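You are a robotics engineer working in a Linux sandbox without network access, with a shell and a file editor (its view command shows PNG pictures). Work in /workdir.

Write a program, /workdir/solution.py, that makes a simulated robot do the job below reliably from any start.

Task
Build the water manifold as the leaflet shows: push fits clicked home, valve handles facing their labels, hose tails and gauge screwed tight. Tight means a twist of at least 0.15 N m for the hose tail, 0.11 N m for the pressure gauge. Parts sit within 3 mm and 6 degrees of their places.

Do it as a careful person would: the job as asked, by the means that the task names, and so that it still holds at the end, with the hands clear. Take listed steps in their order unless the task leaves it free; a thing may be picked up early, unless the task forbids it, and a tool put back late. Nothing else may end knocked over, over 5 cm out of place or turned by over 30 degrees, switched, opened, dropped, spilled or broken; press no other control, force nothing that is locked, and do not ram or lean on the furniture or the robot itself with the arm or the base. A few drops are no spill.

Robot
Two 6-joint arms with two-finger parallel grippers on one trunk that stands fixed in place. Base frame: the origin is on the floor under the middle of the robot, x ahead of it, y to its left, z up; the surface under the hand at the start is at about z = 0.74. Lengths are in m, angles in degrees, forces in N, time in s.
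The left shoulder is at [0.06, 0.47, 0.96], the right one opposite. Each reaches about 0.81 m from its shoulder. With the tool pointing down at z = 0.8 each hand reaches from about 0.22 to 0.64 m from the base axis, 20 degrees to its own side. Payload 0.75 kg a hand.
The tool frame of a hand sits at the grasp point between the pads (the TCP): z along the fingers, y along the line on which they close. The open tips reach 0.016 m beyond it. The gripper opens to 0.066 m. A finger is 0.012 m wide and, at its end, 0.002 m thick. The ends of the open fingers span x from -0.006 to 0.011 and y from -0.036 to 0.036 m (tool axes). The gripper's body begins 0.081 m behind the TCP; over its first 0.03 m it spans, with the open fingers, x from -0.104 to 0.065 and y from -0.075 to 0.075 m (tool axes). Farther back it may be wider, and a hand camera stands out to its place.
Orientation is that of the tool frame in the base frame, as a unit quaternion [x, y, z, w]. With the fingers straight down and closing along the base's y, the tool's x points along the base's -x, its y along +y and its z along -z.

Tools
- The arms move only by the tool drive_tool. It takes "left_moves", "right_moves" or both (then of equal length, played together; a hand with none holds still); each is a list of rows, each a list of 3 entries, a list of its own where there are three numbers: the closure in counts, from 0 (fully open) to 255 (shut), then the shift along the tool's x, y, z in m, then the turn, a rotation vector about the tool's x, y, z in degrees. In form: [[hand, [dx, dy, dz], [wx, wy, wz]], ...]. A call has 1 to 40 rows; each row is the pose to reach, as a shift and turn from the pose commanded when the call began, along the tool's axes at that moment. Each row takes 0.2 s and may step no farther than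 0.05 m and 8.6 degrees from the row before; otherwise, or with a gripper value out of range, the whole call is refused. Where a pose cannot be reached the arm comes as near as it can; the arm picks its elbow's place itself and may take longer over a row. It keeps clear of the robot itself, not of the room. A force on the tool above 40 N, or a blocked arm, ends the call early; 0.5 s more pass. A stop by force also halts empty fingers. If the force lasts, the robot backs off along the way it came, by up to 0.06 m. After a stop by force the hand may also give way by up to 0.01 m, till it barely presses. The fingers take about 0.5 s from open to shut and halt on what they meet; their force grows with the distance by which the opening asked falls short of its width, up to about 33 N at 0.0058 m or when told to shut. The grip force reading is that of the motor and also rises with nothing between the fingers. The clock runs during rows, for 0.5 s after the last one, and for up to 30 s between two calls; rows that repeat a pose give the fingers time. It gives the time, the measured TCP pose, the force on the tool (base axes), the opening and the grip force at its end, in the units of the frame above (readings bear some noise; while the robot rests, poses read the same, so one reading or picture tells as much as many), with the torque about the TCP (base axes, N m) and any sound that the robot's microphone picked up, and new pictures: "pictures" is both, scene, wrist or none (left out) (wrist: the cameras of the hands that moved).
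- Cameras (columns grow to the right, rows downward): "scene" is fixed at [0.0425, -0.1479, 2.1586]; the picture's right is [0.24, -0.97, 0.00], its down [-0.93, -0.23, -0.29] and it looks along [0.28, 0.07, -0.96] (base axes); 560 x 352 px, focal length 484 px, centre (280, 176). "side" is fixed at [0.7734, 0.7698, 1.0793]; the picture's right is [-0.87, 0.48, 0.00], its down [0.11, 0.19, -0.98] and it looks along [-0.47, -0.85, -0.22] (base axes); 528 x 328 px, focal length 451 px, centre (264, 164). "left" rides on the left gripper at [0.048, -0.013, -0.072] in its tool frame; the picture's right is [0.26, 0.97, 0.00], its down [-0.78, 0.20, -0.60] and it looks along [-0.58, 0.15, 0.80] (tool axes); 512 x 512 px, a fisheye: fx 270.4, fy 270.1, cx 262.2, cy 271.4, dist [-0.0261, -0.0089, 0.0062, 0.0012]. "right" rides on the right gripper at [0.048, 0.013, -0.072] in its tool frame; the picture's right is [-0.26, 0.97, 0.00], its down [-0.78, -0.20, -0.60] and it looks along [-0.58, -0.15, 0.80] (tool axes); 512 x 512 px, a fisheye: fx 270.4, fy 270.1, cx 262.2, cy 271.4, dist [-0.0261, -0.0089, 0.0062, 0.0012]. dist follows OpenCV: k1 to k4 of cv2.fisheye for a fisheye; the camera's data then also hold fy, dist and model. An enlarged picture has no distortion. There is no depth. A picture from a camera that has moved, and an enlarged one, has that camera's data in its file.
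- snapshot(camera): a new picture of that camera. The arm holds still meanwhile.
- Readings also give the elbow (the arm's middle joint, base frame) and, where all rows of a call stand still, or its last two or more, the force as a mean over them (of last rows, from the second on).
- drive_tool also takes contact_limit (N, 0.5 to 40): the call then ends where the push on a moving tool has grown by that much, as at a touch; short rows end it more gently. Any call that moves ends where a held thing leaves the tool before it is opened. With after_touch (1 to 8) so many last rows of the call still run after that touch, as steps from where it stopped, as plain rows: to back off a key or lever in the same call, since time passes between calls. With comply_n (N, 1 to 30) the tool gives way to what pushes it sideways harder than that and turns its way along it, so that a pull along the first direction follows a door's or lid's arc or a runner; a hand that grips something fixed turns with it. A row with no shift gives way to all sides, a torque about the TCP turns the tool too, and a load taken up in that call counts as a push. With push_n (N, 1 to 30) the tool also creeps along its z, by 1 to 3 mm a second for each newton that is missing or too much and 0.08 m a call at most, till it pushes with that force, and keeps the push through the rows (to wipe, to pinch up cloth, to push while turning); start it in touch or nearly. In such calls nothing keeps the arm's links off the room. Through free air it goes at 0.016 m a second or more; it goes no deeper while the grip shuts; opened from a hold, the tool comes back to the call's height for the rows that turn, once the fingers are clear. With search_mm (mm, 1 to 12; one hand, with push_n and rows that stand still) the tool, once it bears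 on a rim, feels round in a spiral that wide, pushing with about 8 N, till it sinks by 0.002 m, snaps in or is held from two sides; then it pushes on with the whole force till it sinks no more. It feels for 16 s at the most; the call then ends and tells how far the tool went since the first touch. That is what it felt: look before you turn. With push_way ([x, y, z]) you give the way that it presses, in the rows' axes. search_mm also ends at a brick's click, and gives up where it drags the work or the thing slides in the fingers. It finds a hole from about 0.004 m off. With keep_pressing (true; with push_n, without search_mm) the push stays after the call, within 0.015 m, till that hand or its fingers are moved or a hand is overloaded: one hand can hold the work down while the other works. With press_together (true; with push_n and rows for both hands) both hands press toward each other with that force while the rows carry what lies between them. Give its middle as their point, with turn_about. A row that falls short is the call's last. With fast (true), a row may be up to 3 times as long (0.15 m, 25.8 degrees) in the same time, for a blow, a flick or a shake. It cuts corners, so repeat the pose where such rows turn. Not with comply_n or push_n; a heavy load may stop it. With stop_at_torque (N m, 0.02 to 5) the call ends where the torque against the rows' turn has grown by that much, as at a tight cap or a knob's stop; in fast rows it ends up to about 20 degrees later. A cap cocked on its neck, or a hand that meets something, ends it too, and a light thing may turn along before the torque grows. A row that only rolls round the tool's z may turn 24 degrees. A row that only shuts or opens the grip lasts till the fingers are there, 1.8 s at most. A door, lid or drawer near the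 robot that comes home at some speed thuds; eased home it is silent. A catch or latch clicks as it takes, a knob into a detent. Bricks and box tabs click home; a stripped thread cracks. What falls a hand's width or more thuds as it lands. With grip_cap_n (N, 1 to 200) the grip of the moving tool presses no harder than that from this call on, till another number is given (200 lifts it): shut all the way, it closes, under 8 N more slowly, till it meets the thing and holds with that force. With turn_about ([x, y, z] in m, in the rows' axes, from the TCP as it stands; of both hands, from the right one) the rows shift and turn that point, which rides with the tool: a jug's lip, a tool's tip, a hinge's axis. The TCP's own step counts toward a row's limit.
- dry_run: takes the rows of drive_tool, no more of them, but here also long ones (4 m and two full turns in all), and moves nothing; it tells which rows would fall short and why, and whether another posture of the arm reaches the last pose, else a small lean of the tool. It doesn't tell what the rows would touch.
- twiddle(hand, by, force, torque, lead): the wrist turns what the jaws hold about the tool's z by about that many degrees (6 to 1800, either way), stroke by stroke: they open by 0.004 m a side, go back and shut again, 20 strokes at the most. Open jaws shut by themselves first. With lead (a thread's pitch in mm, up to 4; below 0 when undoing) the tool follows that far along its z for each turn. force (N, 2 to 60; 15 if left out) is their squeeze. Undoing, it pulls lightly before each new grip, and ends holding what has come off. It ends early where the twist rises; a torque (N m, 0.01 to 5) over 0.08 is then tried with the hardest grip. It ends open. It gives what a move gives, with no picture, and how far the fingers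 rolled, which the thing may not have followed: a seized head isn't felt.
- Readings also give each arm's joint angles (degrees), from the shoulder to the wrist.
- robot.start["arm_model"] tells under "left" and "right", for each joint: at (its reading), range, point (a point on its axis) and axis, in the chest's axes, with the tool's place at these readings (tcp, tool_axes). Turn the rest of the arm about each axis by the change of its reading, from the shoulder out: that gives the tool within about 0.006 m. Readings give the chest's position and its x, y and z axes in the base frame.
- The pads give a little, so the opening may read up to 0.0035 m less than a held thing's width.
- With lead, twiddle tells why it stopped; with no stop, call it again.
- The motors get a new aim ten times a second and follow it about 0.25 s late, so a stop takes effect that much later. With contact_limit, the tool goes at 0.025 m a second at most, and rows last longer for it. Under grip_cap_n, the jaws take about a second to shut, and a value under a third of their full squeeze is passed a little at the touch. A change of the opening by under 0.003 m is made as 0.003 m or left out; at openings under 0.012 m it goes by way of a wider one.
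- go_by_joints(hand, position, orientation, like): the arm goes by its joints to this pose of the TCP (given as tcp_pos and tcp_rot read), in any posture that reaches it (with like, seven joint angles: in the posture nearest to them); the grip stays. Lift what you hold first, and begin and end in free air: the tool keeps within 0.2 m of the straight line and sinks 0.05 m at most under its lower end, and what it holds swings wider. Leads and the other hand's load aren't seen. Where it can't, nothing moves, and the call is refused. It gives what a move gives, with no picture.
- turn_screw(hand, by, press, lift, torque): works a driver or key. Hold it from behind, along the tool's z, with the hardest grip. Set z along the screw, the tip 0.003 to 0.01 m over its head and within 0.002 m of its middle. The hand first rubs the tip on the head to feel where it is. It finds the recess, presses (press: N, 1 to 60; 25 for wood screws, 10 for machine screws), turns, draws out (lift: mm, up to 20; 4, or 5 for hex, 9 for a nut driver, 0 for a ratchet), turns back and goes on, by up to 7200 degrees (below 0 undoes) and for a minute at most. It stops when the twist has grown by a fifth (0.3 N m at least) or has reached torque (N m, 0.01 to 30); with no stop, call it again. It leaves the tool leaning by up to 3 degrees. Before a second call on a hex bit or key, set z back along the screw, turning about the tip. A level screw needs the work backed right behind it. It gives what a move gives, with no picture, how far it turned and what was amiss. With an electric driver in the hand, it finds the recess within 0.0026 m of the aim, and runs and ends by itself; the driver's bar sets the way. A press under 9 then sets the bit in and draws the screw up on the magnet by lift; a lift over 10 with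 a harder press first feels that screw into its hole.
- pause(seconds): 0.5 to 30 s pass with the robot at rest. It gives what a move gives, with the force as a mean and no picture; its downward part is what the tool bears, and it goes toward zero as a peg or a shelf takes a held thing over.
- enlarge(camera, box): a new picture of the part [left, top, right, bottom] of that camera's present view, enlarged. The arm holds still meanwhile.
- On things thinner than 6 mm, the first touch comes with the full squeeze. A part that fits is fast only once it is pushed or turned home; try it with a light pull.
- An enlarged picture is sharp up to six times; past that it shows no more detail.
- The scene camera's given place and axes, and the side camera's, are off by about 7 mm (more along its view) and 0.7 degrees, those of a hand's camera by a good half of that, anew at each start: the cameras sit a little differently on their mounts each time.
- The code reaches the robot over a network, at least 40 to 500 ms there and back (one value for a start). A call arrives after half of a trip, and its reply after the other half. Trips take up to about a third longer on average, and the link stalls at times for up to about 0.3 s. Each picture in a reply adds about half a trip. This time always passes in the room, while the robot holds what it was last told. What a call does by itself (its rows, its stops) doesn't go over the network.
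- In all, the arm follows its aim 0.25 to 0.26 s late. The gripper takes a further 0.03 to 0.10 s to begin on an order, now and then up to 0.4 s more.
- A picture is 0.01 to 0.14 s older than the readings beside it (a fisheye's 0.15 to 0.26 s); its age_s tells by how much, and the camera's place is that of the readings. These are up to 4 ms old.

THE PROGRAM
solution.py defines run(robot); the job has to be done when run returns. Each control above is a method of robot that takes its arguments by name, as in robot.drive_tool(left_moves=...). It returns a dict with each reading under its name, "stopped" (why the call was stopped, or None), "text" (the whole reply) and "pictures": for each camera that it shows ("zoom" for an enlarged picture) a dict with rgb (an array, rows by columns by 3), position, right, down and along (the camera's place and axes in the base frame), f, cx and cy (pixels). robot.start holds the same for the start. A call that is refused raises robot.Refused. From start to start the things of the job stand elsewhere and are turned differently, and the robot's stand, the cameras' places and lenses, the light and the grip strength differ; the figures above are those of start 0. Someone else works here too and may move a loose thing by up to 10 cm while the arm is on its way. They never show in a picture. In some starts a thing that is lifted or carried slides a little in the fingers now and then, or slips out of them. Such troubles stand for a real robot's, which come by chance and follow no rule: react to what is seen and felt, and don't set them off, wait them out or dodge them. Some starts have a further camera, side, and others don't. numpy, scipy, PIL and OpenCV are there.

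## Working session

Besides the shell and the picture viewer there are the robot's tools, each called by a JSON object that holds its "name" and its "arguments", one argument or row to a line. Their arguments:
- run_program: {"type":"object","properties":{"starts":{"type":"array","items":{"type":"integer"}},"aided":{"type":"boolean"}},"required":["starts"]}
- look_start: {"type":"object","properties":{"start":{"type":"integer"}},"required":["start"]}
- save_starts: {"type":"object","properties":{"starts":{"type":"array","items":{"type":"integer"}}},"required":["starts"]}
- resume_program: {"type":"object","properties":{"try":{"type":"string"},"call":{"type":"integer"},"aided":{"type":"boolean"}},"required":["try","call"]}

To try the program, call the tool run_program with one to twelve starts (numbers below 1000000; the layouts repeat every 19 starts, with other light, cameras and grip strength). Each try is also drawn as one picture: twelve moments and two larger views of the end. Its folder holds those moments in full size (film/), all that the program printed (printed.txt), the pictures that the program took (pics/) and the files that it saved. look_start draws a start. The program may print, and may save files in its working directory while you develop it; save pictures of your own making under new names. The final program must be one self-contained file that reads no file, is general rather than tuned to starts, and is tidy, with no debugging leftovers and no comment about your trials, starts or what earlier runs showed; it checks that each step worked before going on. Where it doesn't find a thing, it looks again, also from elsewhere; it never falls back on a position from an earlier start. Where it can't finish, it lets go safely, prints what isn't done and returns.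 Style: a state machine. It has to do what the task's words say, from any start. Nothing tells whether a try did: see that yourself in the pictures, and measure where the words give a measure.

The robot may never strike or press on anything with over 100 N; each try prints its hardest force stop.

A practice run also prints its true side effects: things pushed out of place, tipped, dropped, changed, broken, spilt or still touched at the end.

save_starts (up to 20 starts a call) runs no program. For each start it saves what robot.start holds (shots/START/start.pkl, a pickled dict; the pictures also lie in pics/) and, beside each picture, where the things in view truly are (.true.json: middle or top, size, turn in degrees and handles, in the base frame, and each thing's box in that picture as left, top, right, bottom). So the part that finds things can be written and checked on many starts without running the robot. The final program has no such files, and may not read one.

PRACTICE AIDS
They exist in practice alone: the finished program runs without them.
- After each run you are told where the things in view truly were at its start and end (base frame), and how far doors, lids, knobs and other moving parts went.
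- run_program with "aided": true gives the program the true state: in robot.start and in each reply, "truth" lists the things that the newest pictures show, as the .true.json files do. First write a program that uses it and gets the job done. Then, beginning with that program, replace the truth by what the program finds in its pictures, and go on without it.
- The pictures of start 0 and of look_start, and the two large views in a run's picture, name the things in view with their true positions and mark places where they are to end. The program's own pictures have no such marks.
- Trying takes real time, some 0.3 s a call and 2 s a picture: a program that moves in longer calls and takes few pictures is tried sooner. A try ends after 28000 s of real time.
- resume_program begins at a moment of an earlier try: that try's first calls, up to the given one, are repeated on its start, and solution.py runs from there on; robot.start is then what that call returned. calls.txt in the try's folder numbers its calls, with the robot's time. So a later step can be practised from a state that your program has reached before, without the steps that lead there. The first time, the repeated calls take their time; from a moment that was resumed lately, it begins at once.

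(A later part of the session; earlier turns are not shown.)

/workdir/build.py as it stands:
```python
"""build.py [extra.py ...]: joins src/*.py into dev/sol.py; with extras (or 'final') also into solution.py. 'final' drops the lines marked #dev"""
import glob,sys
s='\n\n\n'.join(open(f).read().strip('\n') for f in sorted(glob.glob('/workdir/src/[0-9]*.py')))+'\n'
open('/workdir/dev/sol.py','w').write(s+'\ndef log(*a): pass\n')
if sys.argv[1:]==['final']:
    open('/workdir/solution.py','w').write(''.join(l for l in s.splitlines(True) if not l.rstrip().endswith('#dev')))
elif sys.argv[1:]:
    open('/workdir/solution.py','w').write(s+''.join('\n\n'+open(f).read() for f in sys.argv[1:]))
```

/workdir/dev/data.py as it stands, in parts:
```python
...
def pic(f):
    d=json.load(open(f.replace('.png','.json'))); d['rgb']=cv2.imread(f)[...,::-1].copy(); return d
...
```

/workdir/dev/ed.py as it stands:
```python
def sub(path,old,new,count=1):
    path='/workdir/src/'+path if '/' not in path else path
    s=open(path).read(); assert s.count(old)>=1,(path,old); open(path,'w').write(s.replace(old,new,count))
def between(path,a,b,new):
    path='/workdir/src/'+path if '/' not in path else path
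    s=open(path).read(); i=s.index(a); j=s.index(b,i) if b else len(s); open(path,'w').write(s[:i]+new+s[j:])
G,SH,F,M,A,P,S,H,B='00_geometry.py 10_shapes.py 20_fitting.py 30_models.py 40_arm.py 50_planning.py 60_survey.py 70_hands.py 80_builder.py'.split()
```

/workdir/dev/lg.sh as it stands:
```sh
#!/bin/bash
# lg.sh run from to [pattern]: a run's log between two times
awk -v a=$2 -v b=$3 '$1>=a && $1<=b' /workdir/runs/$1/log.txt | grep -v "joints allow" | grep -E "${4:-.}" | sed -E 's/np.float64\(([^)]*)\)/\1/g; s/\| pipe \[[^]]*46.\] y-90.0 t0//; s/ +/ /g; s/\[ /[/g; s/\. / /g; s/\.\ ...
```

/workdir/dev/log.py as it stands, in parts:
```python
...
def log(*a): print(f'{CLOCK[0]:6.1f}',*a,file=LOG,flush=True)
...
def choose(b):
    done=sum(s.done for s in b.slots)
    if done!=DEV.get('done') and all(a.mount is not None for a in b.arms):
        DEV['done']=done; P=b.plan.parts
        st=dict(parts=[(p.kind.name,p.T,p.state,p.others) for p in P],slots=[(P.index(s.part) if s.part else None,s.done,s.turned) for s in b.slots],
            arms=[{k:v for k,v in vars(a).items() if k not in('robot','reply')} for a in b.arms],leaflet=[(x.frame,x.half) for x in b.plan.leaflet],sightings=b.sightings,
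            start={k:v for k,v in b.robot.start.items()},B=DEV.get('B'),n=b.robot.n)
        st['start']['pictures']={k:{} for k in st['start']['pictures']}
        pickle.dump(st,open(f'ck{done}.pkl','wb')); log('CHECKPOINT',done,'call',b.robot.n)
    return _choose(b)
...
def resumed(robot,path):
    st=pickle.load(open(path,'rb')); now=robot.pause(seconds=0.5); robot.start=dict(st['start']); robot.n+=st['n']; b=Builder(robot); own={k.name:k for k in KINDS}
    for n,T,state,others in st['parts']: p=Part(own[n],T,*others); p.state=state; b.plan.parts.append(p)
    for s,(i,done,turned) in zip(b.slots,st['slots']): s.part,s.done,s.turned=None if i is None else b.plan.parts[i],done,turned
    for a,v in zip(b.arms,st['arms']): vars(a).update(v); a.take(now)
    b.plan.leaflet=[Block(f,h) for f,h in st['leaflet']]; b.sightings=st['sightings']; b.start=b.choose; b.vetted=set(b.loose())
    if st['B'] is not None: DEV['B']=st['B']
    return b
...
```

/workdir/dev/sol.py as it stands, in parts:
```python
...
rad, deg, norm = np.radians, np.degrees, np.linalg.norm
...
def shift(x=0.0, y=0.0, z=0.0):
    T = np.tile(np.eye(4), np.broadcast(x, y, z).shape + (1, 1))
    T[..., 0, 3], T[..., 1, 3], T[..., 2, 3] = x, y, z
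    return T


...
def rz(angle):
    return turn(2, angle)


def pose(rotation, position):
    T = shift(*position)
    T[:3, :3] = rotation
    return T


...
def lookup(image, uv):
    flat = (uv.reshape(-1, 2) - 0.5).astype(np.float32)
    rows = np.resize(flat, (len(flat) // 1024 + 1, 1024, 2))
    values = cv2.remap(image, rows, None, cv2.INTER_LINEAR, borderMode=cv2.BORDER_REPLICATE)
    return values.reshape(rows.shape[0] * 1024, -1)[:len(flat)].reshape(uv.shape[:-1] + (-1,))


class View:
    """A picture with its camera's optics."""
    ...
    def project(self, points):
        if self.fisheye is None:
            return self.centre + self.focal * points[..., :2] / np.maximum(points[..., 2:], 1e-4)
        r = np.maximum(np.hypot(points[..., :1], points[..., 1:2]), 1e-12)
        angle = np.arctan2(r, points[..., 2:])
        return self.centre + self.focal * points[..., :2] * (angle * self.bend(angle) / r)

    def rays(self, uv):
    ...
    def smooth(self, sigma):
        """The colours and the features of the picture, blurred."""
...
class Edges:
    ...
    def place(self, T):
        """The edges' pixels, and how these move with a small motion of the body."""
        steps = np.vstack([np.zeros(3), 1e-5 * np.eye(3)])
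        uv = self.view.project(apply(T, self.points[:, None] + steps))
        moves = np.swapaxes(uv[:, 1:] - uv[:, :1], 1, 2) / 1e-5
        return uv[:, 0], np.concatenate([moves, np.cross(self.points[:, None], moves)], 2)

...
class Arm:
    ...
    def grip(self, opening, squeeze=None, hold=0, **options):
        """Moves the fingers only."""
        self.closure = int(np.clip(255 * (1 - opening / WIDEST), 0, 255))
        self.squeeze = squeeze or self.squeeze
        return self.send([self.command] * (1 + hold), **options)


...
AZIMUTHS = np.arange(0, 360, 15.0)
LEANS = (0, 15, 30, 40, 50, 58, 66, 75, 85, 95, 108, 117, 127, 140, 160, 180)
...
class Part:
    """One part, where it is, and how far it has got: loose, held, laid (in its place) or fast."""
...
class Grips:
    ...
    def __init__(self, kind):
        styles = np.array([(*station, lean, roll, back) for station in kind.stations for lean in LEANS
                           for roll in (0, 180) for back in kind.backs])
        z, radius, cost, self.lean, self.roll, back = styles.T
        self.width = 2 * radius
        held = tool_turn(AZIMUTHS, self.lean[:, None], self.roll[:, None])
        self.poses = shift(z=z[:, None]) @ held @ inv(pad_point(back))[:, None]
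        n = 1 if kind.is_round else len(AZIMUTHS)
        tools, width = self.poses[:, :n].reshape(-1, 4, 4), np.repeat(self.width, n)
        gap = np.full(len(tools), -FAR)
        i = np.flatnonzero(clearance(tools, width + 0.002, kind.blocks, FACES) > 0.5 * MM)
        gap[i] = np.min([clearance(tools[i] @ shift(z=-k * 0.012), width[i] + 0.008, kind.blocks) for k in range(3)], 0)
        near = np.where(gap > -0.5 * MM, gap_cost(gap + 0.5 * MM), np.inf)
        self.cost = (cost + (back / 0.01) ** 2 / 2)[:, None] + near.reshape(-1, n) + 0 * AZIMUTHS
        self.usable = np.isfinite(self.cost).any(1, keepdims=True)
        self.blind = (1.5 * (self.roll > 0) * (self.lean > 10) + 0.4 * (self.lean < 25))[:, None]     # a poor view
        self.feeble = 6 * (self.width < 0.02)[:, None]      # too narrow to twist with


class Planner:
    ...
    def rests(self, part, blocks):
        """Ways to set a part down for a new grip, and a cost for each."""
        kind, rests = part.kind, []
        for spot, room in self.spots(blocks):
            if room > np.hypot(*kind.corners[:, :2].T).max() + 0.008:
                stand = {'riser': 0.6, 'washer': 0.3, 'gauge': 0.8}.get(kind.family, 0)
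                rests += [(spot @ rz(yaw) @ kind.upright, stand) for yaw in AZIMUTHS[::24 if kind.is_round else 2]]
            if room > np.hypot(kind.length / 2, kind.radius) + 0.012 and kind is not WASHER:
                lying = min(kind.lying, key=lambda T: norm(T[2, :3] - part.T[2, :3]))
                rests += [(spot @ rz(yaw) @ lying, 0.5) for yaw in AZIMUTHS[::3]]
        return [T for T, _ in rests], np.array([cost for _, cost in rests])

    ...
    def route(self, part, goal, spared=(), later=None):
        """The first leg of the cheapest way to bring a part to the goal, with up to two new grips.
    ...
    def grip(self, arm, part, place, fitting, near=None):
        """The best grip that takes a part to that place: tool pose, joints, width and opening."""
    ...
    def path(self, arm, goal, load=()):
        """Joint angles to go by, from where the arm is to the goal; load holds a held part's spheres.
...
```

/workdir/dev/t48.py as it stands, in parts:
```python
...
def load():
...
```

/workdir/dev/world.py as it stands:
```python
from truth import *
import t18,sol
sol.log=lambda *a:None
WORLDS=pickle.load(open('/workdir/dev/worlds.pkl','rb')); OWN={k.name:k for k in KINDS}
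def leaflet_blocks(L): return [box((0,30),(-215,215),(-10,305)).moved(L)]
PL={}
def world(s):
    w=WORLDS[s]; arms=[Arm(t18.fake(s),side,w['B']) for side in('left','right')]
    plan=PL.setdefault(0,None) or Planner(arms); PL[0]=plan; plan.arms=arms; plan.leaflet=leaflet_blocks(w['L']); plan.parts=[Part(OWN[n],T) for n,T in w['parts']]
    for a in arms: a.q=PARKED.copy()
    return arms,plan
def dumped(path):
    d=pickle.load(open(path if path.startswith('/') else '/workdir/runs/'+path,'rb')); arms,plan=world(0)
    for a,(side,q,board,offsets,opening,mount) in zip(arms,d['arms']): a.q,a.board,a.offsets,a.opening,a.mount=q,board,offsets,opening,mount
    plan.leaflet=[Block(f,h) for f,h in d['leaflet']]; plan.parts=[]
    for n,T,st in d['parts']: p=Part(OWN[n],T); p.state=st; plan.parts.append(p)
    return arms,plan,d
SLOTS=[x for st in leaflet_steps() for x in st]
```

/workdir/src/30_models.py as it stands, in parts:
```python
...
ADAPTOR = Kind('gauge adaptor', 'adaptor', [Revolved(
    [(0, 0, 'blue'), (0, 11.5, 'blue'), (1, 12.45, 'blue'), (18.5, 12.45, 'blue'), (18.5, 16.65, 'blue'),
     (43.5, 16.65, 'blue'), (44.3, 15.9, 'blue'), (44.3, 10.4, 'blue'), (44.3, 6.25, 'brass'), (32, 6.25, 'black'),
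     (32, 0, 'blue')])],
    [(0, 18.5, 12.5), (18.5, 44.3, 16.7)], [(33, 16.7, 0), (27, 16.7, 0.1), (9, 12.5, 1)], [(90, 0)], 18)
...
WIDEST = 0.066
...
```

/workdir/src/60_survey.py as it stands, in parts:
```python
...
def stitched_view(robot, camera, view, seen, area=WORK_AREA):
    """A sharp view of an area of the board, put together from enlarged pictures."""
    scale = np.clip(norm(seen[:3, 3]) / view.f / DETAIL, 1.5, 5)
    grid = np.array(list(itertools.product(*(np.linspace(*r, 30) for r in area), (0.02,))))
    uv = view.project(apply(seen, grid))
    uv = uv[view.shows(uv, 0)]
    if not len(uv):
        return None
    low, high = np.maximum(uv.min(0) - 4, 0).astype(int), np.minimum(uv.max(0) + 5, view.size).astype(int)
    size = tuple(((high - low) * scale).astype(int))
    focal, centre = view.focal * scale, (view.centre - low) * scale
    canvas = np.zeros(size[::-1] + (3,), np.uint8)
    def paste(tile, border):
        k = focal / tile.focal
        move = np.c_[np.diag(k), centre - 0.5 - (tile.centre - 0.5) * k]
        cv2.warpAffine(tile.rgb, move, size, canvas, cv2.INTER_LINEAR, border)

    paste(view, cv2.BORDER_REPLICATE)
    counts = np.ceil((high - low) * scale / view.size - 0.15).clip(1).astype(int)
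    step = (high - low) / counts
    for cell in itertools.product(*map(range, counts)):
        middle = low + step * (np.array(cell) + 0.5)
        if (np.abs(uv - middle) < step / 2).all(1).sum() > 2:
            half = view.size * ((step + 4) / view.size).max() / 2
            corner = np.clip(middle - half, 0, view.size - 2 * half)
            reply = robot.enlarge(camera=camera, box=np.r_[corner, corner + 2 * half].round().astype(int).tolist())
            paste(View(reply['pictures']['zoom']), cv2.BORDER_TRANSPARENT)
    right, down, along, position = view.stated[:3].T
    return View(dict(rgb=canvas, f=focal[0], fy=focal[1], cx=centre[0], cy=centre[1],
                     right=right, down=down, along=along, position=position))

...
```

View /workdir/pics/a.png

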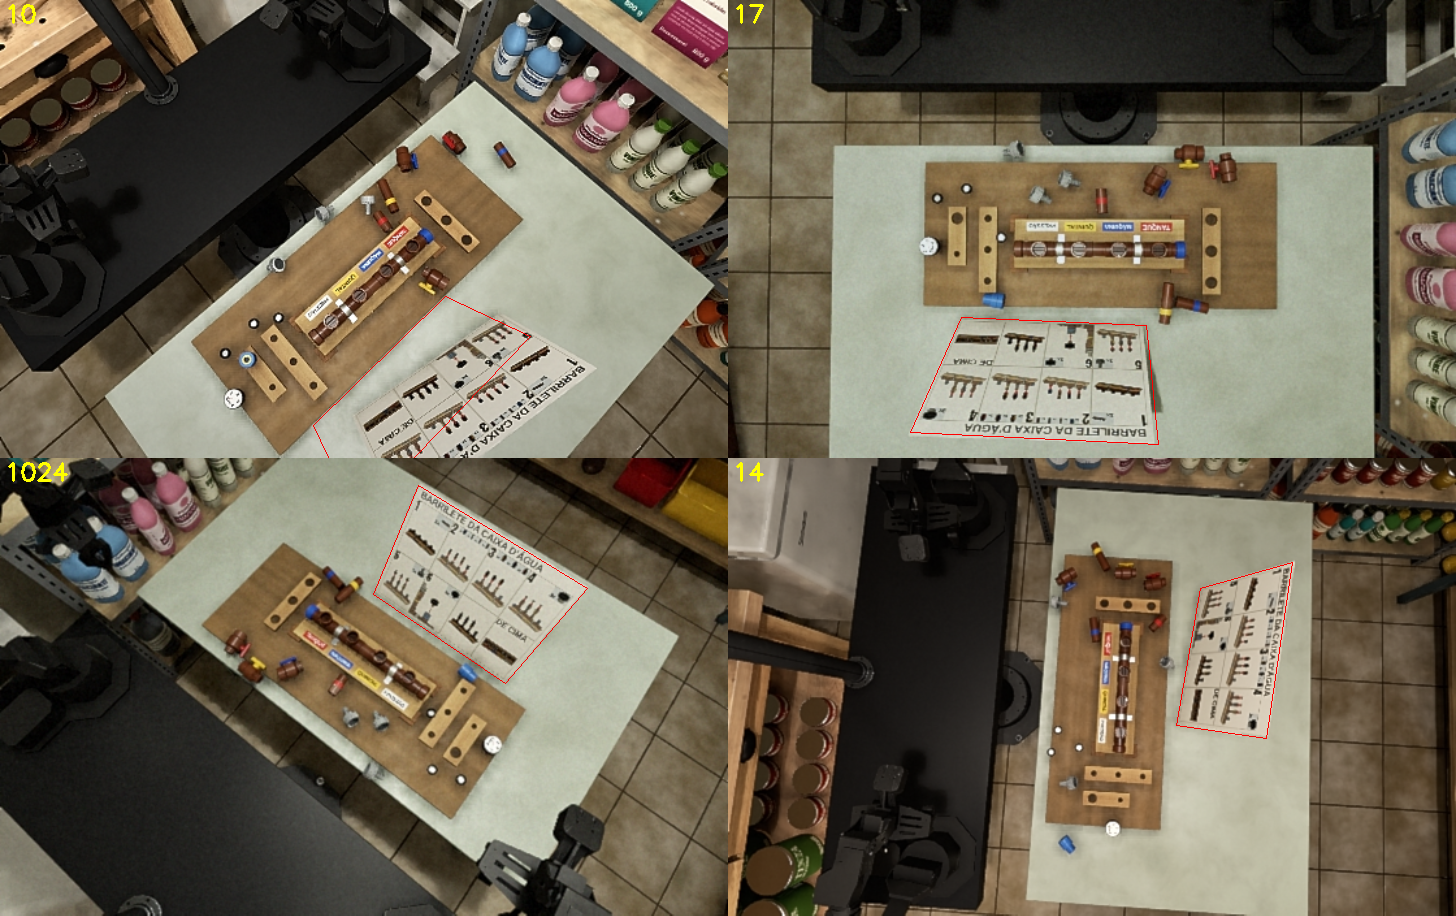

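```bash
cd /workdir/dev && cat > t62.py <<'E'
from data import *
for d in sorted(glob.glob('/workdir/runs/028_start*'))+sorted(glob.glob('/workdir/runs/024_start*')):
    fs=sorted(glob.glob(d+'/pics/*.png'),key=lambda f:int(os.path.basename(f).split('_')[0]))
    for i,f in enumerate(fs):
        if f.endswith('_scene.png') and not f.endswith('000_scene.png') and i+1<len(fs) and 'zoom' in fs[i+1]:
            v=View(pic(f)); out=[]
            for g in fs[i+1:]:
                if 'zoom' not in g: break
                t=View(pic(g)); uv=np.mgrid[20:540:8,20:330:8].reshape(2,-1).T+0.5
                a=lookup(t.smooth(1.2)[0],uv).mean(1); b=lookup(v.smooth(0.8)[0],v.project(t.rays(uv))).mean(1); k=(a<235)&(b>25)
                out.append(f'{np.median(a[k]/b[k]):.2f}({b.mean():.0f})' if k.sum()>20 else f'-({b.mean():.0f})')
            print(os.path.basename(d),os.path.basename(f),f'{v.rgb.mean():.0f}',' '.join(out))
E
OMP_NUM_THREADS=1 python t62.py | cut -c1-190 | head -40
```

```text
028_start0 003_scene.png 110 0.97(148) 0.98(124) 0.99(47) 1.00(155) 1.02(107) 0.99(94) 1.00(186) 1.01(148) 0.99(136)
028_start0 356_scene.png 110 0.99(148) 0.99(131) 0.99(48) 1.00(159) 1.01(107) 0.99(94) 1.00(186) 1.01(148) 0.99(137)
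028_start0 377_scene.png 110 0.99(148) 0.99(131) 0.99(48) 1.00(159) 1.01(107) 0.99(95) 1.00(186) 1.01(148) 0.99(137)
028_start0 467_scene.png 111 0.99(148) 0.99(131) 0.99(48) 1.00(159) 1.01(107) 0.99(94) 1.00(186) 1.01(150) 0.99(138)
028_start0 494_scene.png 111 0.99(148) 0.99(131) 0.99(48) 1.00(159) 1.01(107) 0.99(94) 1.00(186) 1.01(150) 0.99(138)
028_start0 508_scene.png 111 0.99(148) 0.99(131) 0.99(48) 1.00(159) 1.01(107) 0.99(94) 1.00(186) 1.01(150) 0.99(138)
028_start0 528_scene.png 111 0.99(148) 0.99(131) 0.99(48) 1.00(159) 1.01(107) 0.99(94) 1.00(186) 1.01(150) 0.99(138)
028_start0 542_scene.png 111 0.99(148) 0.99(131) 0.99(48) 1.00(159) 1.01(107) 0.99(94) 1.00(186) 1.01(150) 0.99(138)
028_start0 572_scene.png 111 0.99(148) 0.99(131) 0.99(48) 1.00(159) 1.01(107) 0.99(94) 1.00(186) 1.01(150) 0.99(138)
028_start0 586_scene.png 111 0.99(148) 0.99(131) 0.99(48) 1.00(159) 1.01(107) 0.99(94) 1.00(186) 1.01(150) 0.99(138)
028_start0 616_scene.png 111 0.99(148) 0.99(131) 0.99(48) 1.00(159) 1.01(107) 0.99(94) 1.00(186) 1.01(150) 0.99(138)
028_start0 630_scene.png 111 0.99(148) 0.99(131) 0.99(48) 1.00(159) 1.01(107) 0.99(94) 1.00(186) 1.01(150) 0.99(138)
028_start0 650_scene.png 110 0.99(148) 0.99(131) 0.99(48) 1.00(159) 1.01(107) 0.99(94) 1.00(186) 1.01(150) 0.99(138)
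028_start0 664_scene.png 110 0.99(148) 0.99(131) 0.99(48) 1.00(159) 1.01(107) 0.99(94) 1.00(186) 1.01(150) 0.99(138)
028_start0 685_scene.png 110 0.99(148) 0.99(131) 0.99(48) 1.00(159) 1.01(107) 0.99(94) 1.00(186) 1.01(150) 0.99(138)
028_start1 003_scene.png 122 0.90(187) 0.94(138) 0.98(143) 1.00(187) 1.01(126) 1.01(99) 0.99(189) 0.99(165) 1.00(99)
028_start1 243_scene.png 123 1.00(184) 1.00(150) 0.98(141) 1.00(188) 1.00(124) 1.00(100) 0.99(189) 0.99(165) 1.00(98)
028_start1 902_scene.png 123 1.00(188) 1.00(151) 0.98(144) 1.00(187) 1.00(124) 1.00(100) 0.99(189) 0.99(166) 1.00(97)
028_start10 003_scene.png 99 2.11(30) 1.82(97) 1.68(159) 1.69(56) 1.50(105) 1.57(125) 1.56(154) 1.27(146) 1.41(151) 1.38(171)
028_start10 156_scene.png 99 1.81(30) 1.71(96) 1.69(159) 1.70(56) 1.49(108) 1.57(124) 1.57(154) 1.25(149) 1.42(150) 1.38(170)
028_start10 196_scene.png 99 1.80(30) 1.71(96) 1.69(158) 1.70(56) 1.49(108) 1.57(124) 1.57(154) 1.25(149) 1.41(150) 1.38(170)
028_start10 235_scene.png 99 1.80(30) 1.71(97) 1.69(159) 1.70(56) 1.49(108) 1.58(124) 1.57(154) 1.25(149) 1.41(150) 1.38(170)
028_start11 003_scene.png 120 0.98(163) 0.99(167) 0.99(206) 0.97(84) 0.99(132) 0.99(172) 0.98(41) 0.98(135) 0.99(165)
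028_start11 874_scene.png 121 0.96(163) 0.98(168) 0.99(206) 0.96(87) 0.98(135) 0.99(177) 0.98(41) 0.98(144) 0.99(168)
028_start13 003_scene.png 113 0.99(157) 0.97(174) 0.94(196) 0.93(79) 0.95(124) 0.95(172) 0.90(39) 0.92(129) 0.92(161)
028_start13 360_scene.png 114 0.94(157) 0.95(174) 0.94(196) 0.92(85) 0.94(118) 0.95(171) 0.90(39) 0.92(139) 0.93(167)
028_start13 410_scene.png 114 0.94(158) 0.95(174) 0.94(196) 0.92(85) 0.94(119) 0.95(171) 0.90(40) 0.92(139) 0.93(167)
028_start13 444_scene.png 114 0.94(158) 0.95(174) 0.94(196) 0.92(85) 0.94(118) 0.95(171) 0.90(39) 0.92(139) 0.93(167)
028_start13 459_scene.png 114 0.94(158) 0.95(174) 0.94(196) 0.92(85) 0.94(118) 0.95(171) 0.91(39) 0.92(139) 0.93(167)
028_start13 560_scene.png 114 0.94(158) 0.95(174) 0.94(196) 0.92(85) 0.94(119) 0.95(171) 0.90(39) 0.93(138) 0.93(167)
028_start13 574_scene.png 114 0.94(158) 0.95(174) 0.94(196) 0.92(85) 0.94(119) 0.95(171) 0.90(39) 0.93(138) 0.93(167)
028_start13 594_scene.png 114 0.94(158) 0.95(174) 0.94(196) 0.92(85) 0.94(119) 0.95(171) 0.90(39) 0.93(138) 0.93(167)
028_start13 608_scene.png 114 0.94(158) 0.95(174) 0.94(196) 0.92(85) 0.94(119) 0.95(171) 0.90(39) 0.93(138) 0.93(167)
028_start13 646_scene.png 114 0.94(158) 0.95(174) 0.94(196) 0.92(84) 0.94(120) 0.95(171) 0.90(39) 0.93(138) 0.93(167)
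028_start13 660_scene.png 114 0.94(158) 0.95(174) 0.94(196) 0.92(84) 0.94(120) 0.95(171) 0.90(39) 0.93(138) 0.93(167)
028_start13 686_scene.png 114 0.94(158) 0.95(174) 0.94(196) 0.92(84) 0.94(120) 0.95(171) 0.90(39) 0.93(138) 0.93(167)
028_start13 700_scene.png 114 0.94(158) 0.95(174) 0.94(196) 0.92(84) 0.94(120) 0.95(171) 0.90(39) 0.93(138) 0.93(167)
028_start13 723_scene.png 114 0.94(158) 0.95(174) 0.94(196) 0.93(84) 0.94(120) 0.95(171) 0.90(39) 0.92(138) 0.93(167)
028_start14 003_scene.png 89 1.08(90) 1.08(89) 1.05(102) 1.00(145) 1.06(132) 1.06(124) 1.02(149) 1.00(170)
028_start14 439_scene.png 90 1.08(95) 1.08(89) 1.04(104) 0.99(147) 1.07(137) 1.06(126) 1.02(150) 1.00(170)Exception ignored on flushing sys.stdout:
BrokenPipeError: [Errno 32] Broken pipe
```

```bash
cd /workdir/dev && cat > t63.py <<'E'
from data import *
for d in sorted(glob.glob('/workdir/runs/028_start*')):
    fs=sorted(glob.glob(d+'/pics/*.png'),key=lambda f:int(os.path.basename(f).split('_')[0])); out={'left':[],'right':[]}
    for i,f in enumerate(fs[:-1]):
        side=os.path.basename(f)[4:-4]
        if side in out and 'zoom' in fs[i+1] and len(out[side])<5:
            v=View(pic(f)); t=View(pic(fs[i+1])); uv=np.mgrid[20:490:8,20:490:8].reshape(2,-1).T+0.5
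            rays=t.rays(uv)@t.stated[:3,:3].T@v.stated[:3,:3]
            a=lookup(t.smooth(1.2)[0],uv).mean(1); b=lookup(v.smooth(0.8)[0],v.project(rays)).mean(1); k=(a<235)&(b>25)
            out[side].append(f'{np.median(a[k]/b[k]):.2f}({b.mean():.0f})')
    print(os.path.basename(d),' '.join(out['left']),'|',' '.join(out['right']))
E
OMP_NUM_THREADS=1 python t63.py | cut -c1-190 | head -40
```

```text
028_start0 0.84(44) 0.86(38) 0.92(72) 0.87(86) 0.75(111) | 0.88(118) 0.87(99) 0.74(64) 0.81(87) 0.88(90)
028_start1 0.65(109) 0.78(88) 0.72(70) 0.76(109) 0.79(146) | 0.92(114) 0.87(99) 0.86(46) 0.79(54) 0.83(87)
028_start10 1.32(60) 1.47(54) 1.14(80) 1.24(78) 1.18(157) | 
028_start11 0.96(133) 0.79(138) 0.79(97) 0.78(113) 0.85(160) | 0.83(70) 0.90(58) 0.77(52) 0.84(62) 0.81(98)
028_start13 0.73(97) 0.80(88) 0.80(79) 0.78(82) 0.76(71) | 0.83(149) 0.86(105) 0.75(62) 0.77(71) 0.64(77)
028_start14 0.89(130) 0.81(91) 0.89(49) 0.89(84) 0.98(87) | 0.80(214) 0.71(159) 0.67(95) 0.71(110) 0.68(131)
028_start16 0.81(49) 0.90(33) 0.77(17) 0.85(41) 0.88(63) | 0.80(91) 0.87(65) 0.85(51) 0.87(62) 0.84(54)
028_start17 0.82(59) 0.75(60) 0.77(68) 0.73(83) 0.82(119) | 0.83(122)
028_start3 0.82(91) 0.94(76) 0.87(75) 0.88(81) 0.85(90) | 0.88(120) 0.98(100) 0.93(93) 0.95(116) 0.86(37)
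028_start4 0.63(167) 0.72(120) 0.64(120) 0.62(139) 0.69(135) | 0.77(103) 0.73(87) 0.72(60) 0.72(70) 0.72(100)
028_start7 0.89(72) 1.00(63) 0.94(84) 0.99(98) 0.91(71) | 0.99(107) 1.06(83) 1.00(51) 0.94(60) 0.95(109)
028_start9 0.89(147) 0.86(92) 0.94(68) 0.86(32) 0.82(64) | 0.75(120) 0.79(84) 0.88(60) 0.76(70) 0.82(63)
```

```bash
cd /workdir && PYTHONPATH=dev python - <<'E'
from ed import *
sub(S,"""    for cell in itertools.product(*map(range, counts)):
        middle = low + step * (np.array(cell) + 0.5)
""","""    middles = low + step * (np.array(list(itertools.product(*map(range, counts)))) + 0.5)
    for middle in sorted(middles, key=lambda middle: norm(middle - uv.mean(0))):
""")
sub(S,'''    """A sharp view of an area of the board, put together from enlarged pictures."""''','''    """A sharp view of an area of the board, put together from enlarged pictures.

    The middle one is taken first, so that the exposure suits the board."""''')
E
python build.py; cat runs/028_start17/printed.txt | cut -c1-150| head -8; bash dev/lg.sh 028_start17 140 260 | grep -v "look " | head -60; ls runs/028_start17/*.pkl
```

```text
gauge adaptor: the right arm was stopped in row 5 (right hand): the held thing left the tool; the commanded pose is now the measured one
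gauge adaptor: there is no way to take it
gauge adaptor: there is no way to take it
gauge adaptor: there is no way to take it
gauge adaptor: there is no way to take it
gauge adaptor: there is no way to take it
gauge adaptor: there is no way to take it
gauge adaptor: there is no way to take it
 142.9 locate yellow riser [(1.07, 0.69), (0.74, 0.52)] 0.38 [0.4 -0.1 -0.7] [0.4 -0.4 0.8]
 142.9 truth | pipe [-79 349 24] y226 t90 mine [-80 350 24]
 142.9 ## choose yellow riser
 142.9 == leg yellow riser 2.9 left True [-80 350 24] [12 -42 62]
 142.9 ## pick yellow riser
 147.8 locate yellow riser [(1.54, 0.82), (0.96, 0.6)] 0.71 [-0.5 -0.4 1.1] [-1 0.9 -0.2]
 147.8 truth | pipe [-79 349 24] y226 t90 mine [-80 349 25]
 151.5 reach miss [0.8 -0 0.2] lean 6.0 [11 31 105 8 49 50]
 152.8 pick yellow riser left width 0.025 0.0232 33.1
 154.4 held yellow riser 0.95 166 [-0.8 -0 -1 ] [0 -0.7 -0.2]
 154.4 ## fit yellow riser
 154.4 path 3 top 0.26 0.1
 164.1 held yellow riser 0.92 109 [0.1 0.1 -0 ] [-0.1 -0.2 -0.1]
 164.1 shift 0.85 801 [-0.5 0.6 0 ]
 165.5 offered [0.2 0.4 21.1] [0.3 -0.1 -0 ] F [3.9 -7.8 -5.4] T [0.04 -0.09 0.1 ]
 166.9 lowered [-0.3 0.2 13 ] [-0 -0.2 -0.2] F [-1.3 5.5 1.6] T [-0.04 -0.14 0.08]
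 168.0 push 6 [-0.6 0.1 7.9] [-0.4 0.1 -0.2] F [0.1 2.3 3 ] T [-0.04 -0.16 0.09]
 169.0 push 12 [-1 0 1.3] [-0.4 0.7 0.2] F [-1.3 5.2 7.6] T [-0.06 -0.04 -0.15]
 170.1 push 18 [-0.2 -0 1 ] [0.1 -0 -0 ] F [-2.7 3.4 11.6] T [0.06 0.11 -0.09]
 171.1 TEXT heard: snap
 171.1 push 24 [0.3 0 -0 ] [-0 -0.1 0.1] F [-1 1 15.8] T [0.11 -0.16 0.05]
 172.1 eased [0.1 -0.4 -0 ] [-0 -0.1 0 ] F [1 -1.4 0.7] T [-0.04 0.1 -0.12]
 175.2 ## check_fit yellow riser
 175.2 shift 0.62 833 [-0.3 0.4 0.1]
 175.2 standing yellow riser [0.95] True 0 [-0.1 0 0.1] [0.1 0.4 0.1] 5.0
 175.2 truth | pipe [12 -43 107] y255 t0 mine [12 -42 107]
 175.2 ## choose yellow riser
 175.2 CHECKPOINT 3 call 123
 175.2 == leg gauge adaptor 6.9 right True [128 -234 29] [12 -128 62]
 175.2 ## pick gauge adaptor
 183.4 locate gauge adaptor [(1.37, 0.81)] 0.56 [0.2 0 1.1] [0.3 -0 0.1]
 183.4 truth | adaptor [128 -235 29] y262 t90 mine [128 -234 30]
 188.7 reach miss [-0.6 0.5 -0.5] lean 30.0 [30 58 56 -26 49 -37]
 189.9 pick gauge adaptor right width 0.0334 0.032 33.0
 192.0 STOP stopped in row 5 (right hand): the held thing left the tool; the commanded pose is now the measured one
 192.0 TROUBLE the right arm was stopped in row 5 (right hand): the held thing left the tool; the commanded pose is now the measured one
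 192.0 ## recover gauge adaptor
 193.3 ## survey gauge adaptor
 196.0 board [0.52 0.01] [-0.2 0.3 0 ] [0 0 -0]
 196.0 found gauge adaptor 702 0.88 0.65 [162 -293 17]
 196.0 survey 14 missing []
 196.0 ## choose gauge adaptor
 196.0 TROUBLE there is no way to take it
 196.0 ## recover gauge adaptor
 196.0 ## survey gauge adaptor
 196.0 board [0.52 0.01] [0 -0 0] [0 0 0]
 196.0 found gauge adaptor 719 0.9 0.65 [162 -293 17]
 196.0 survey 14 missing []
 196.0 ## choose gauge adaptor
 196.0 TROUBLE there is no way to take it
 196.0 ## recover gauge adaptor
 196.0 ## survey gauge adaptor
 196.0 board [0.52 0.01] [-0 0 0] [0 0 -0]
 196.0 found gauge adaptor 702 0.88 0.66 [162 -293 17]
 196.0 survey 14 missing []
 196.0 ## choose gauge adaptor
 196.0 TROUBLE there is no way to take it
 196.0 ## recover gauge adaptor
 196.0 ## survey gauge adaptor
 196.0 board [0.52 0.01] [0 -0 0] [0 0 -0]
runs/028_start17/calls.pkl
runs/028_start17/ck0.pkl
runs/028_start17/ck1.pkl
runs/028_start17/ck2.pkl
runs/028_start17/ck3.pkl
runs/028_start17/trouble192.pkl
runs/028_start17/trouble196.pkl
```

```bash
cd /workdir && grep -n -A6 "def tool_turn" src/*.py; grep -c "left the tool" runs/028_start*/printed.txt runs/024_start*/printed.txt; PYTHONPATH=dev python - <<'E'
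from ed import *
sub(P,"""        styles = np.array([(*station, lean, roll, back) for station in kind.stations for lean in LEANS
                           for roll in (0, 180) for back in kind.backs])
        z, radius, cost, self.lean, self.roll, back = styles.T
""","""        styles = [(*station, lean, roll, back) for station in kind.stations for lean in LEANS
                  for roll in (0, 180) for back in kind.backs]
        if kind.family in ('riser', 'adaptor') and kind.length < WIDEST - 0.008:      # by its ends, as a last resort
            styles += [(kind.length / 2, kind.length / 2, 6, 90, roll, back) for roll in (90, -90) for back in kind.backs]
        z, radius, cost, self.lean, self.roll, back = np.transpose(styles)
""")
E
python build.py; cd dev; cat > t64.py <<'E'
from world import *
arms,plan,d=dumped('028_start17/trouble196.pkl')
import data
p=Part(ADAPTOR,shift(.162,-.293,.0167)@rz(90)@pose(ADAPTOR.lying[0][:3,:3],(0,0,0))@shift(*-ADAPTOR.middle)); plan.parts=[x for x in plan.parts if x.kind is not ADAPTOR]+[p]
for yaw in (75,90,105,270):
    p.T=shift(.162,-.293,.0167)@rz(yaw)@pose(ADAPTOR.lying[0][:3,:3],(0,0,0))@shift(*-ADAPTOR.middle)
    leg=plan.route(p,SLOTS[3].target); print(yaw,round(leg.cost,1),leg.arm and leg.arm.side,leg.arm and leg.place[:3,3])
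    if leg.arm:
        tool,q,w,o=plan.grip(leg.arm,p,leg.place,False); print('  ',tool[:3,2].round(2),tool[:3,1].round(2),q.round(),w,o)
E
OMP_NUM_THREADS=1 python t64.py; sed -n 120,140p ../runs/028_start17/calls.txt
```

```text
src/00_geometry.py:109:def tool_turn(azimuth, lean, roll=0):
src/00_geometry.py-110-    """Fingers that lean from straight down toward the azimuth; at roll 0 the camera is underneath."""
src/00_geometry.py-111-    return rz(azimuth) @ ry(180 - np.asarray(lean)) @ rz(roll)
src/00_geometry.py-112-
src/00_geometry.py-113-
runs/028_start0/printed.txt:0
runs/028_start1/printed.txt:0
runs/028_start10/printed.txt:0
runs/028_start11/printed.txt:0
runs/028_start13/printed.txt:0
runs/028_start14/printed.txt:0
runs/028_start16/printed.txt:0
runs/028_start17/printed.txt:1
runs/028_start3/printed.txt:1
runs/028_start4/printed.txt:1
runs/028_start7/printed.txt:0
runs/028_start9/printed.txt:1
runs/024_start0/printed.txt:0
runs/024_start2/printed.txt:0
runs/024_start4/printed.txt:0
runs/024_start5/printed.txt:0
runs/024_start6/printed.txt:0
runs/024_start8/printed.txt:3
75 21.9 right [-0.16 -0.23  0.03]
   [ 0.48 -0.13 -0.87] [0.26 0.97 0.  ] [ 21.  58.  57. -23.  43.  50.] 0.0443 0.06030000001192093
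90 20.2 right [-0.16 -0.23  0.03]
   [ 0.5   0.   -0.87] [-0.  1.  0.] [ 19.  56.  62. -14.  34.  29.] 0.0443 0.06030000001192093
105 22.9 right [-0.16 -0.23  0.03]
   [ 0.48  0.13 -0.87] [-0.26  0.97  0.  ] [16. 54. 65.  1. 31.  1.] 0.0443 0.06030000001192093
270 20.2 right [-0.16 -0.23  0.03]
   [ 0.5  -0.   -0.87] [ 0.  1. -0.] [ 19.  56.  62. -14.  34.  29.] 0.0443 0.06030000001192093
120 172.1 s drive_tool
121 173.3 s drive_tool
122 175.2 s drive_tool
123 175.4 s enlarge
124 179.5 s go_by_joints
125 182.1 s go_by_joints
126 183.4 s drive_tool
127 183.7 s enlarge
128 185.0 s drive_tool
129 187.0 s drive_tool
130 187.9 s drive_tool
131 188.7 s drive_tool
132 189.9 s drive_tool
133 192.0 s drive_tool
134 193.3 s drive_tool
135 196.0 s go_by_joints
136 196.1 s snapshot
137 196.4 s enlarge
138 196.6 s enlarge
139 196.8 s enlarge
140 197.0 s enlarge
```

```bash
cd /workdir && python - <<'E'
s=open('dev/log.py').read()
s=s.replace("""    done=sum(s.done for s in b.slots)
""","""    done=sum(s.done for s in b.slots)
    if done>=DEV.get('stop',99): return b.finish
""")
s=s.replace("""    st=pickle.load(open(path,'rb'));""","""    path,*stop=path.split(); DEV['stop']=int((stop+[99])[0])
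    st=pickle.load(open(path,'rb'));""")
open('dev/log.py','w').write(s)
E
echo "/workdir/runs/028_start17/ck3.pkl 5" > dev/RESUME; python build.py dev/log.py
```

```text
(no output)
```

{"name": "resume_program", "arguments": {
  "try": "028_start17",
  "call": 135,
  "aided": true
}}

```text
start 17: the program ran to its end; ended at 369 s after 113 calls; force stops 0; side effects: none; picture: runs/031_start17/film.png
truly, at the start (base frame, m): strainer washer middle [0.393, -0.289, 0.761], turned 130.0 degrees; strainer washer middle [0.502, -0.21, 0.762], turned -55.0 degrees; strainer washer middle [0.415, -0.355, 0.761], turned -172.0 degrees; short riser pipe middle [0.419, 0.015, 0.765], turned -86.0 degrees; red valve middle [0.346, 0.285, 0.768], turned -81.0 degrees; hose tail middle [0.305, -0.189, 0.755], turned -164.0 degrees; medium riser pipe middle [0.65, 0.217, 0.765], turned -13.0 degrees; blue valve middle [0.379, 0.139, 0.768], turned 61.0 degrees; hose tail middle [0.411, -0.119, 0.767], turned 33.0 degrees; long riser pipe middle [0.646, 0.161, 0.764], turned 82.0 degrees; yellow valve middle [0.319, 0.211, 0.761], turned -180.0 degrees; hose tail middle [0.375, -0.055, 0.767], turned 12.0 degrees; gauge adaptor middle [0.642, -0.224, 0.769], turned 172.0 degrees; pressure gauge middle [0.523, -0.366, 0.77], turned 169.0 degrees; manifold pipe middle [0.515, 0.01, 0.786], turned -90.0 degrees; manifold work board middle [0.495, 0.01, 0.752], turned -90.0 degrees
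truly, at the end (base frame, m): strainer washer middle [0.393, -0.289, 0.761], turned 129.0 degrees; strainer washer middle [0.502, -0.21, 0.762], turned -55.0 degrees; strainer washer middle [0.415, -0.355, 0.761], turned -172.0 degrees; short riser pipe middle [0.527, 0.137, 0.829], turned -126.0 degrees; red valve middle [0.519, 0.137, 0.87], turned -86.0 degrees; hose tail middle [0.305, -0.189, 0.755], turned -164.0 degrees; medium riser pipe middle [0.527, 0.052, 0.838], turned -164.0 degrees; blue valve middle [0.379, 0.139, 0.768], turned 61.0 degrees; hose tail middle [0.411, -0.119, 0.767], turned 33.0 degrees; long riser pipe middle [0.527, -0.033, 0.847], turned 165.0 degrees; yellow valve middle [0.319, 0.211, 0.761], turned -180.0 degrees; hose tail middle [0.375, -0.055, 0.767], turned 12.0 degrees; gauge adaptor middle [0.527, -0.118, 0.824], turned -146.0 degrees; pressure gauge middle [0.523, -0.366, 0.77], turned 169.0 degrees
gauge adaptor: the gauge adaptor is not where it was seen
Not done: blue valve, yellow valve, strainer washer on the red valve, strainer washer on the blue valve, strainer washer on the yellow valve, hose tail on the yellow valve, hose tail on the blue valve, hose tail on the red valve, pressure gauge
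```

```bash
cd /workdir && bash dev/lg.sh 031_start17 196 300 "==|locate|pick|held|set down|TROUBLE|reach" | head -40; for s in 3 4 9; do t=$(grep "left the tool" runs/028_start$s/log.txt | head -1 | awk '{print int($1)}'); echo "--- $s"; bash dev/lg.sh 028_start$s $((t-12)) $((t+8)) "pick |held|STOP|found|fit|path" 140; done
```

```text
 197.2 == leg gauge adaptor 6.9 right True [128 -234 29] [12 -128 62]
 197.2 ## pick gauge adaptor
 204.6 locate gauge adaptor [(-0.93, 0.05)] -0.99 [-3.1 3.9 -0.2] [0.5 -0.1 -1.5]
 204.6 TROUBLE the gauge adaptor is not where it was seen
 209.3 == leg gauge adaptor 20.2 right False [162 -293 17] [-162 -230 29]
 209.3 ## pick gauge adaptor
 222.6 locate gauge adaptor [(1.5, 0.81)] 0.69 [0.1 -0.2 0.5] [0 0 -0.7]
 226.3 reach miss [0.7 -0 0.3] lean 30.0 [19 55 63 -14 34 29]
 227.5 pick gauge adaptor right width 0.0443 0.0432 32.9
 229.2 held gauge adaptor 0.83 270 [0.2 0.1 -0.6] [-0.1 -3.2 0.1]
 238.4 held gauge adaptor 0.94 271 [0.1 -0 -0.1] [0.1 -0.3 0.1]
 240.3 set down [0.1 0.4 -0.2] [-1.1 -1.3 4.4]
 243.8 locate gauge adaptor [(1.69, 0.92)] 0.76 [-0.1 -0.9 0.6] [24.7 -0.9 0.4]
 243.8 == leg gauge adaptor 2.5 right True [-140 -231 29] [12 -128 62]
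 243.8 ## pick gauge adaptor
 248.2 locate gauge adaptor [(1.71, 0.97)] 0.75 [-0.4 -0.2 0.1] [-0 0.9 0.1]
 252.0 reach miss [-0.4 -0.2 0.1] lean 15.0 [32 36 94 12 62 25]
 253.8 pick gauge adaptor right width 0.0334 0.032 33.0
 255.4 held gauge adaptor 0.96 268 [-0.2 0 -0.9] [-0 -0.1 -0 ]
 262.3 held gauge adaptor 0.98 151 [-0 -0 0.1] [-0 0 0]
 275.3 == leg red valve 7.2 left True [-170 283 32] [12 128 99]
 275.3 ## pick red valve
 292.9 locate red valve [(1.43, 0.86), (1.02, 0.71)] 0.58 [0.6 -0.6 -0.3] [-2.8 -2.2 -1 ]
 298.6 reach miss [-0.5 0.1 -0.6] lean 23.0 [18 19 131 -135 -32 -14]
--- 3
 599.6 pick strainer washer right width 0.024 0.0195 3.3
 602.5 STOP stopped in row 5 (right hand): the held thing left the tool; the commanded pose is now the measured one
 602.5 TROUBLE the right arm was stopped in row 5 (right hand): the held thing left the tool; the commanded pose is now the measured one
 606.8 found strainer washer 217 0.95 0.51 [-136 -321 21]
 606.8 ## pick strainer washer on the yellow valve
--- 4
1332.3 pick hose tail right width 0.015 0.0131 33.3
1333.9 held hose tail 0.67 281 [0.9 0.2 -1.1] [-0.2 2.8 0.3]
1333.9 held hose tail 0.68 282 [0.9 0.2 -1.1] [-0.2 2.8 0.3]
1333.9 ## fit hose tail on the red valve
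1333.9 path 2 top 0.24 0.1
1336.2 STOP stopped in row 4 (right hand): the held thing left the tool; the commanded pose is now the measured one
1336.2 TROUBLE the right arm was stopped in row 4 (right hand): the held thing left the tool; the commanded pose is now the measured one
1339.7 found hose tail 894 0.92 0.77 [-132 -318 27]
1339.7 ## pick hose tail on the red valve
--- 9
 614.4 STOP stopped in row 7 (right hand): the held thing left the tool; the commanded pose is now the measured one
 614.4 TROUBLE the right arm was stopped in row 7 (right hand): the held thing left the tool; the commanded pose is now the measured one
 618.2 found strainer washer 167 0.88 0.54 [-125 -18 22]
 618.2 ## pick strainer washer on the yellow valve
```

```bash
cd /workdir && PYTHONPATH=dev python - <<'E'
from ed import *
sub(P,"""                rests += [(spot @ rz(yaw) @ lying, 0.5) for yaw in AZIMUTHS[::3]]
""","""                rolls_off = 3 * kind.is_round * (spot[0, 3] < -0.125) * np.sin(rad(AZIMUTHS[::3])) ** 2
                rests += [(spot @ rz(yaw) @ lying, 0.5 + cost) for yaw, cost in zip(AZIMUTHS[::3], rolls_off)]
""")
E
python build.py dev/log.py; cd dev; sed -n 1,40p t44.py
```

```text
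"""dry simulation of choose over whole layouts"""
from world import *
import sys,time
sol.log=lambda *a:None
def short(k): return k.name.replace('strainer ','').replace('pressure ','').replace('hose ','').replace('gauge adaptor','adaptor').replace('yellow ','y').replace('red ','r').replace('blue ','b')
for s in map(int,sys.argv[1:]):
    t0=time.process_time()
    arms,plan=world(s); b=Builder.__new__(Builder); b.arms,b.plan=arms,plan; b.steps=leaflet_steps(); b.slots=[x for st in b.steps for x in st]; b.slot=b.slots[0]; b.vetted=set()
    out=[]
    for _ in range(40):
        try: st=b.choose()
        except Trouble as e: out.append(f'TROUBLE {b.slot.name} {e}'); break
        if st.__name__!='pick': out.append(st.__name__); break
        cost,part,arm,place=b.leg; fit=place is b.slot.target; b.slot.picks+=1
        g=plan.grip(arm,part,place,fit)
        if g is None: out.append('NOGRIP'); break
        if not fit or cost>7: out.append(f"{short(part.kind)}{'' if part.kind is b.slot.kind else '*'}{'' if fit else '>'}{arm.side[0]}{cost:.0f}")
        if fit: part.T,part.state,b.slot.part,b.slot.done=b.slot.goal,'fast',part,True
        else: part.T=place
    print(s,f'{time.process_time()-t0:.0f}s',' '.join(out),flush=True)
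```

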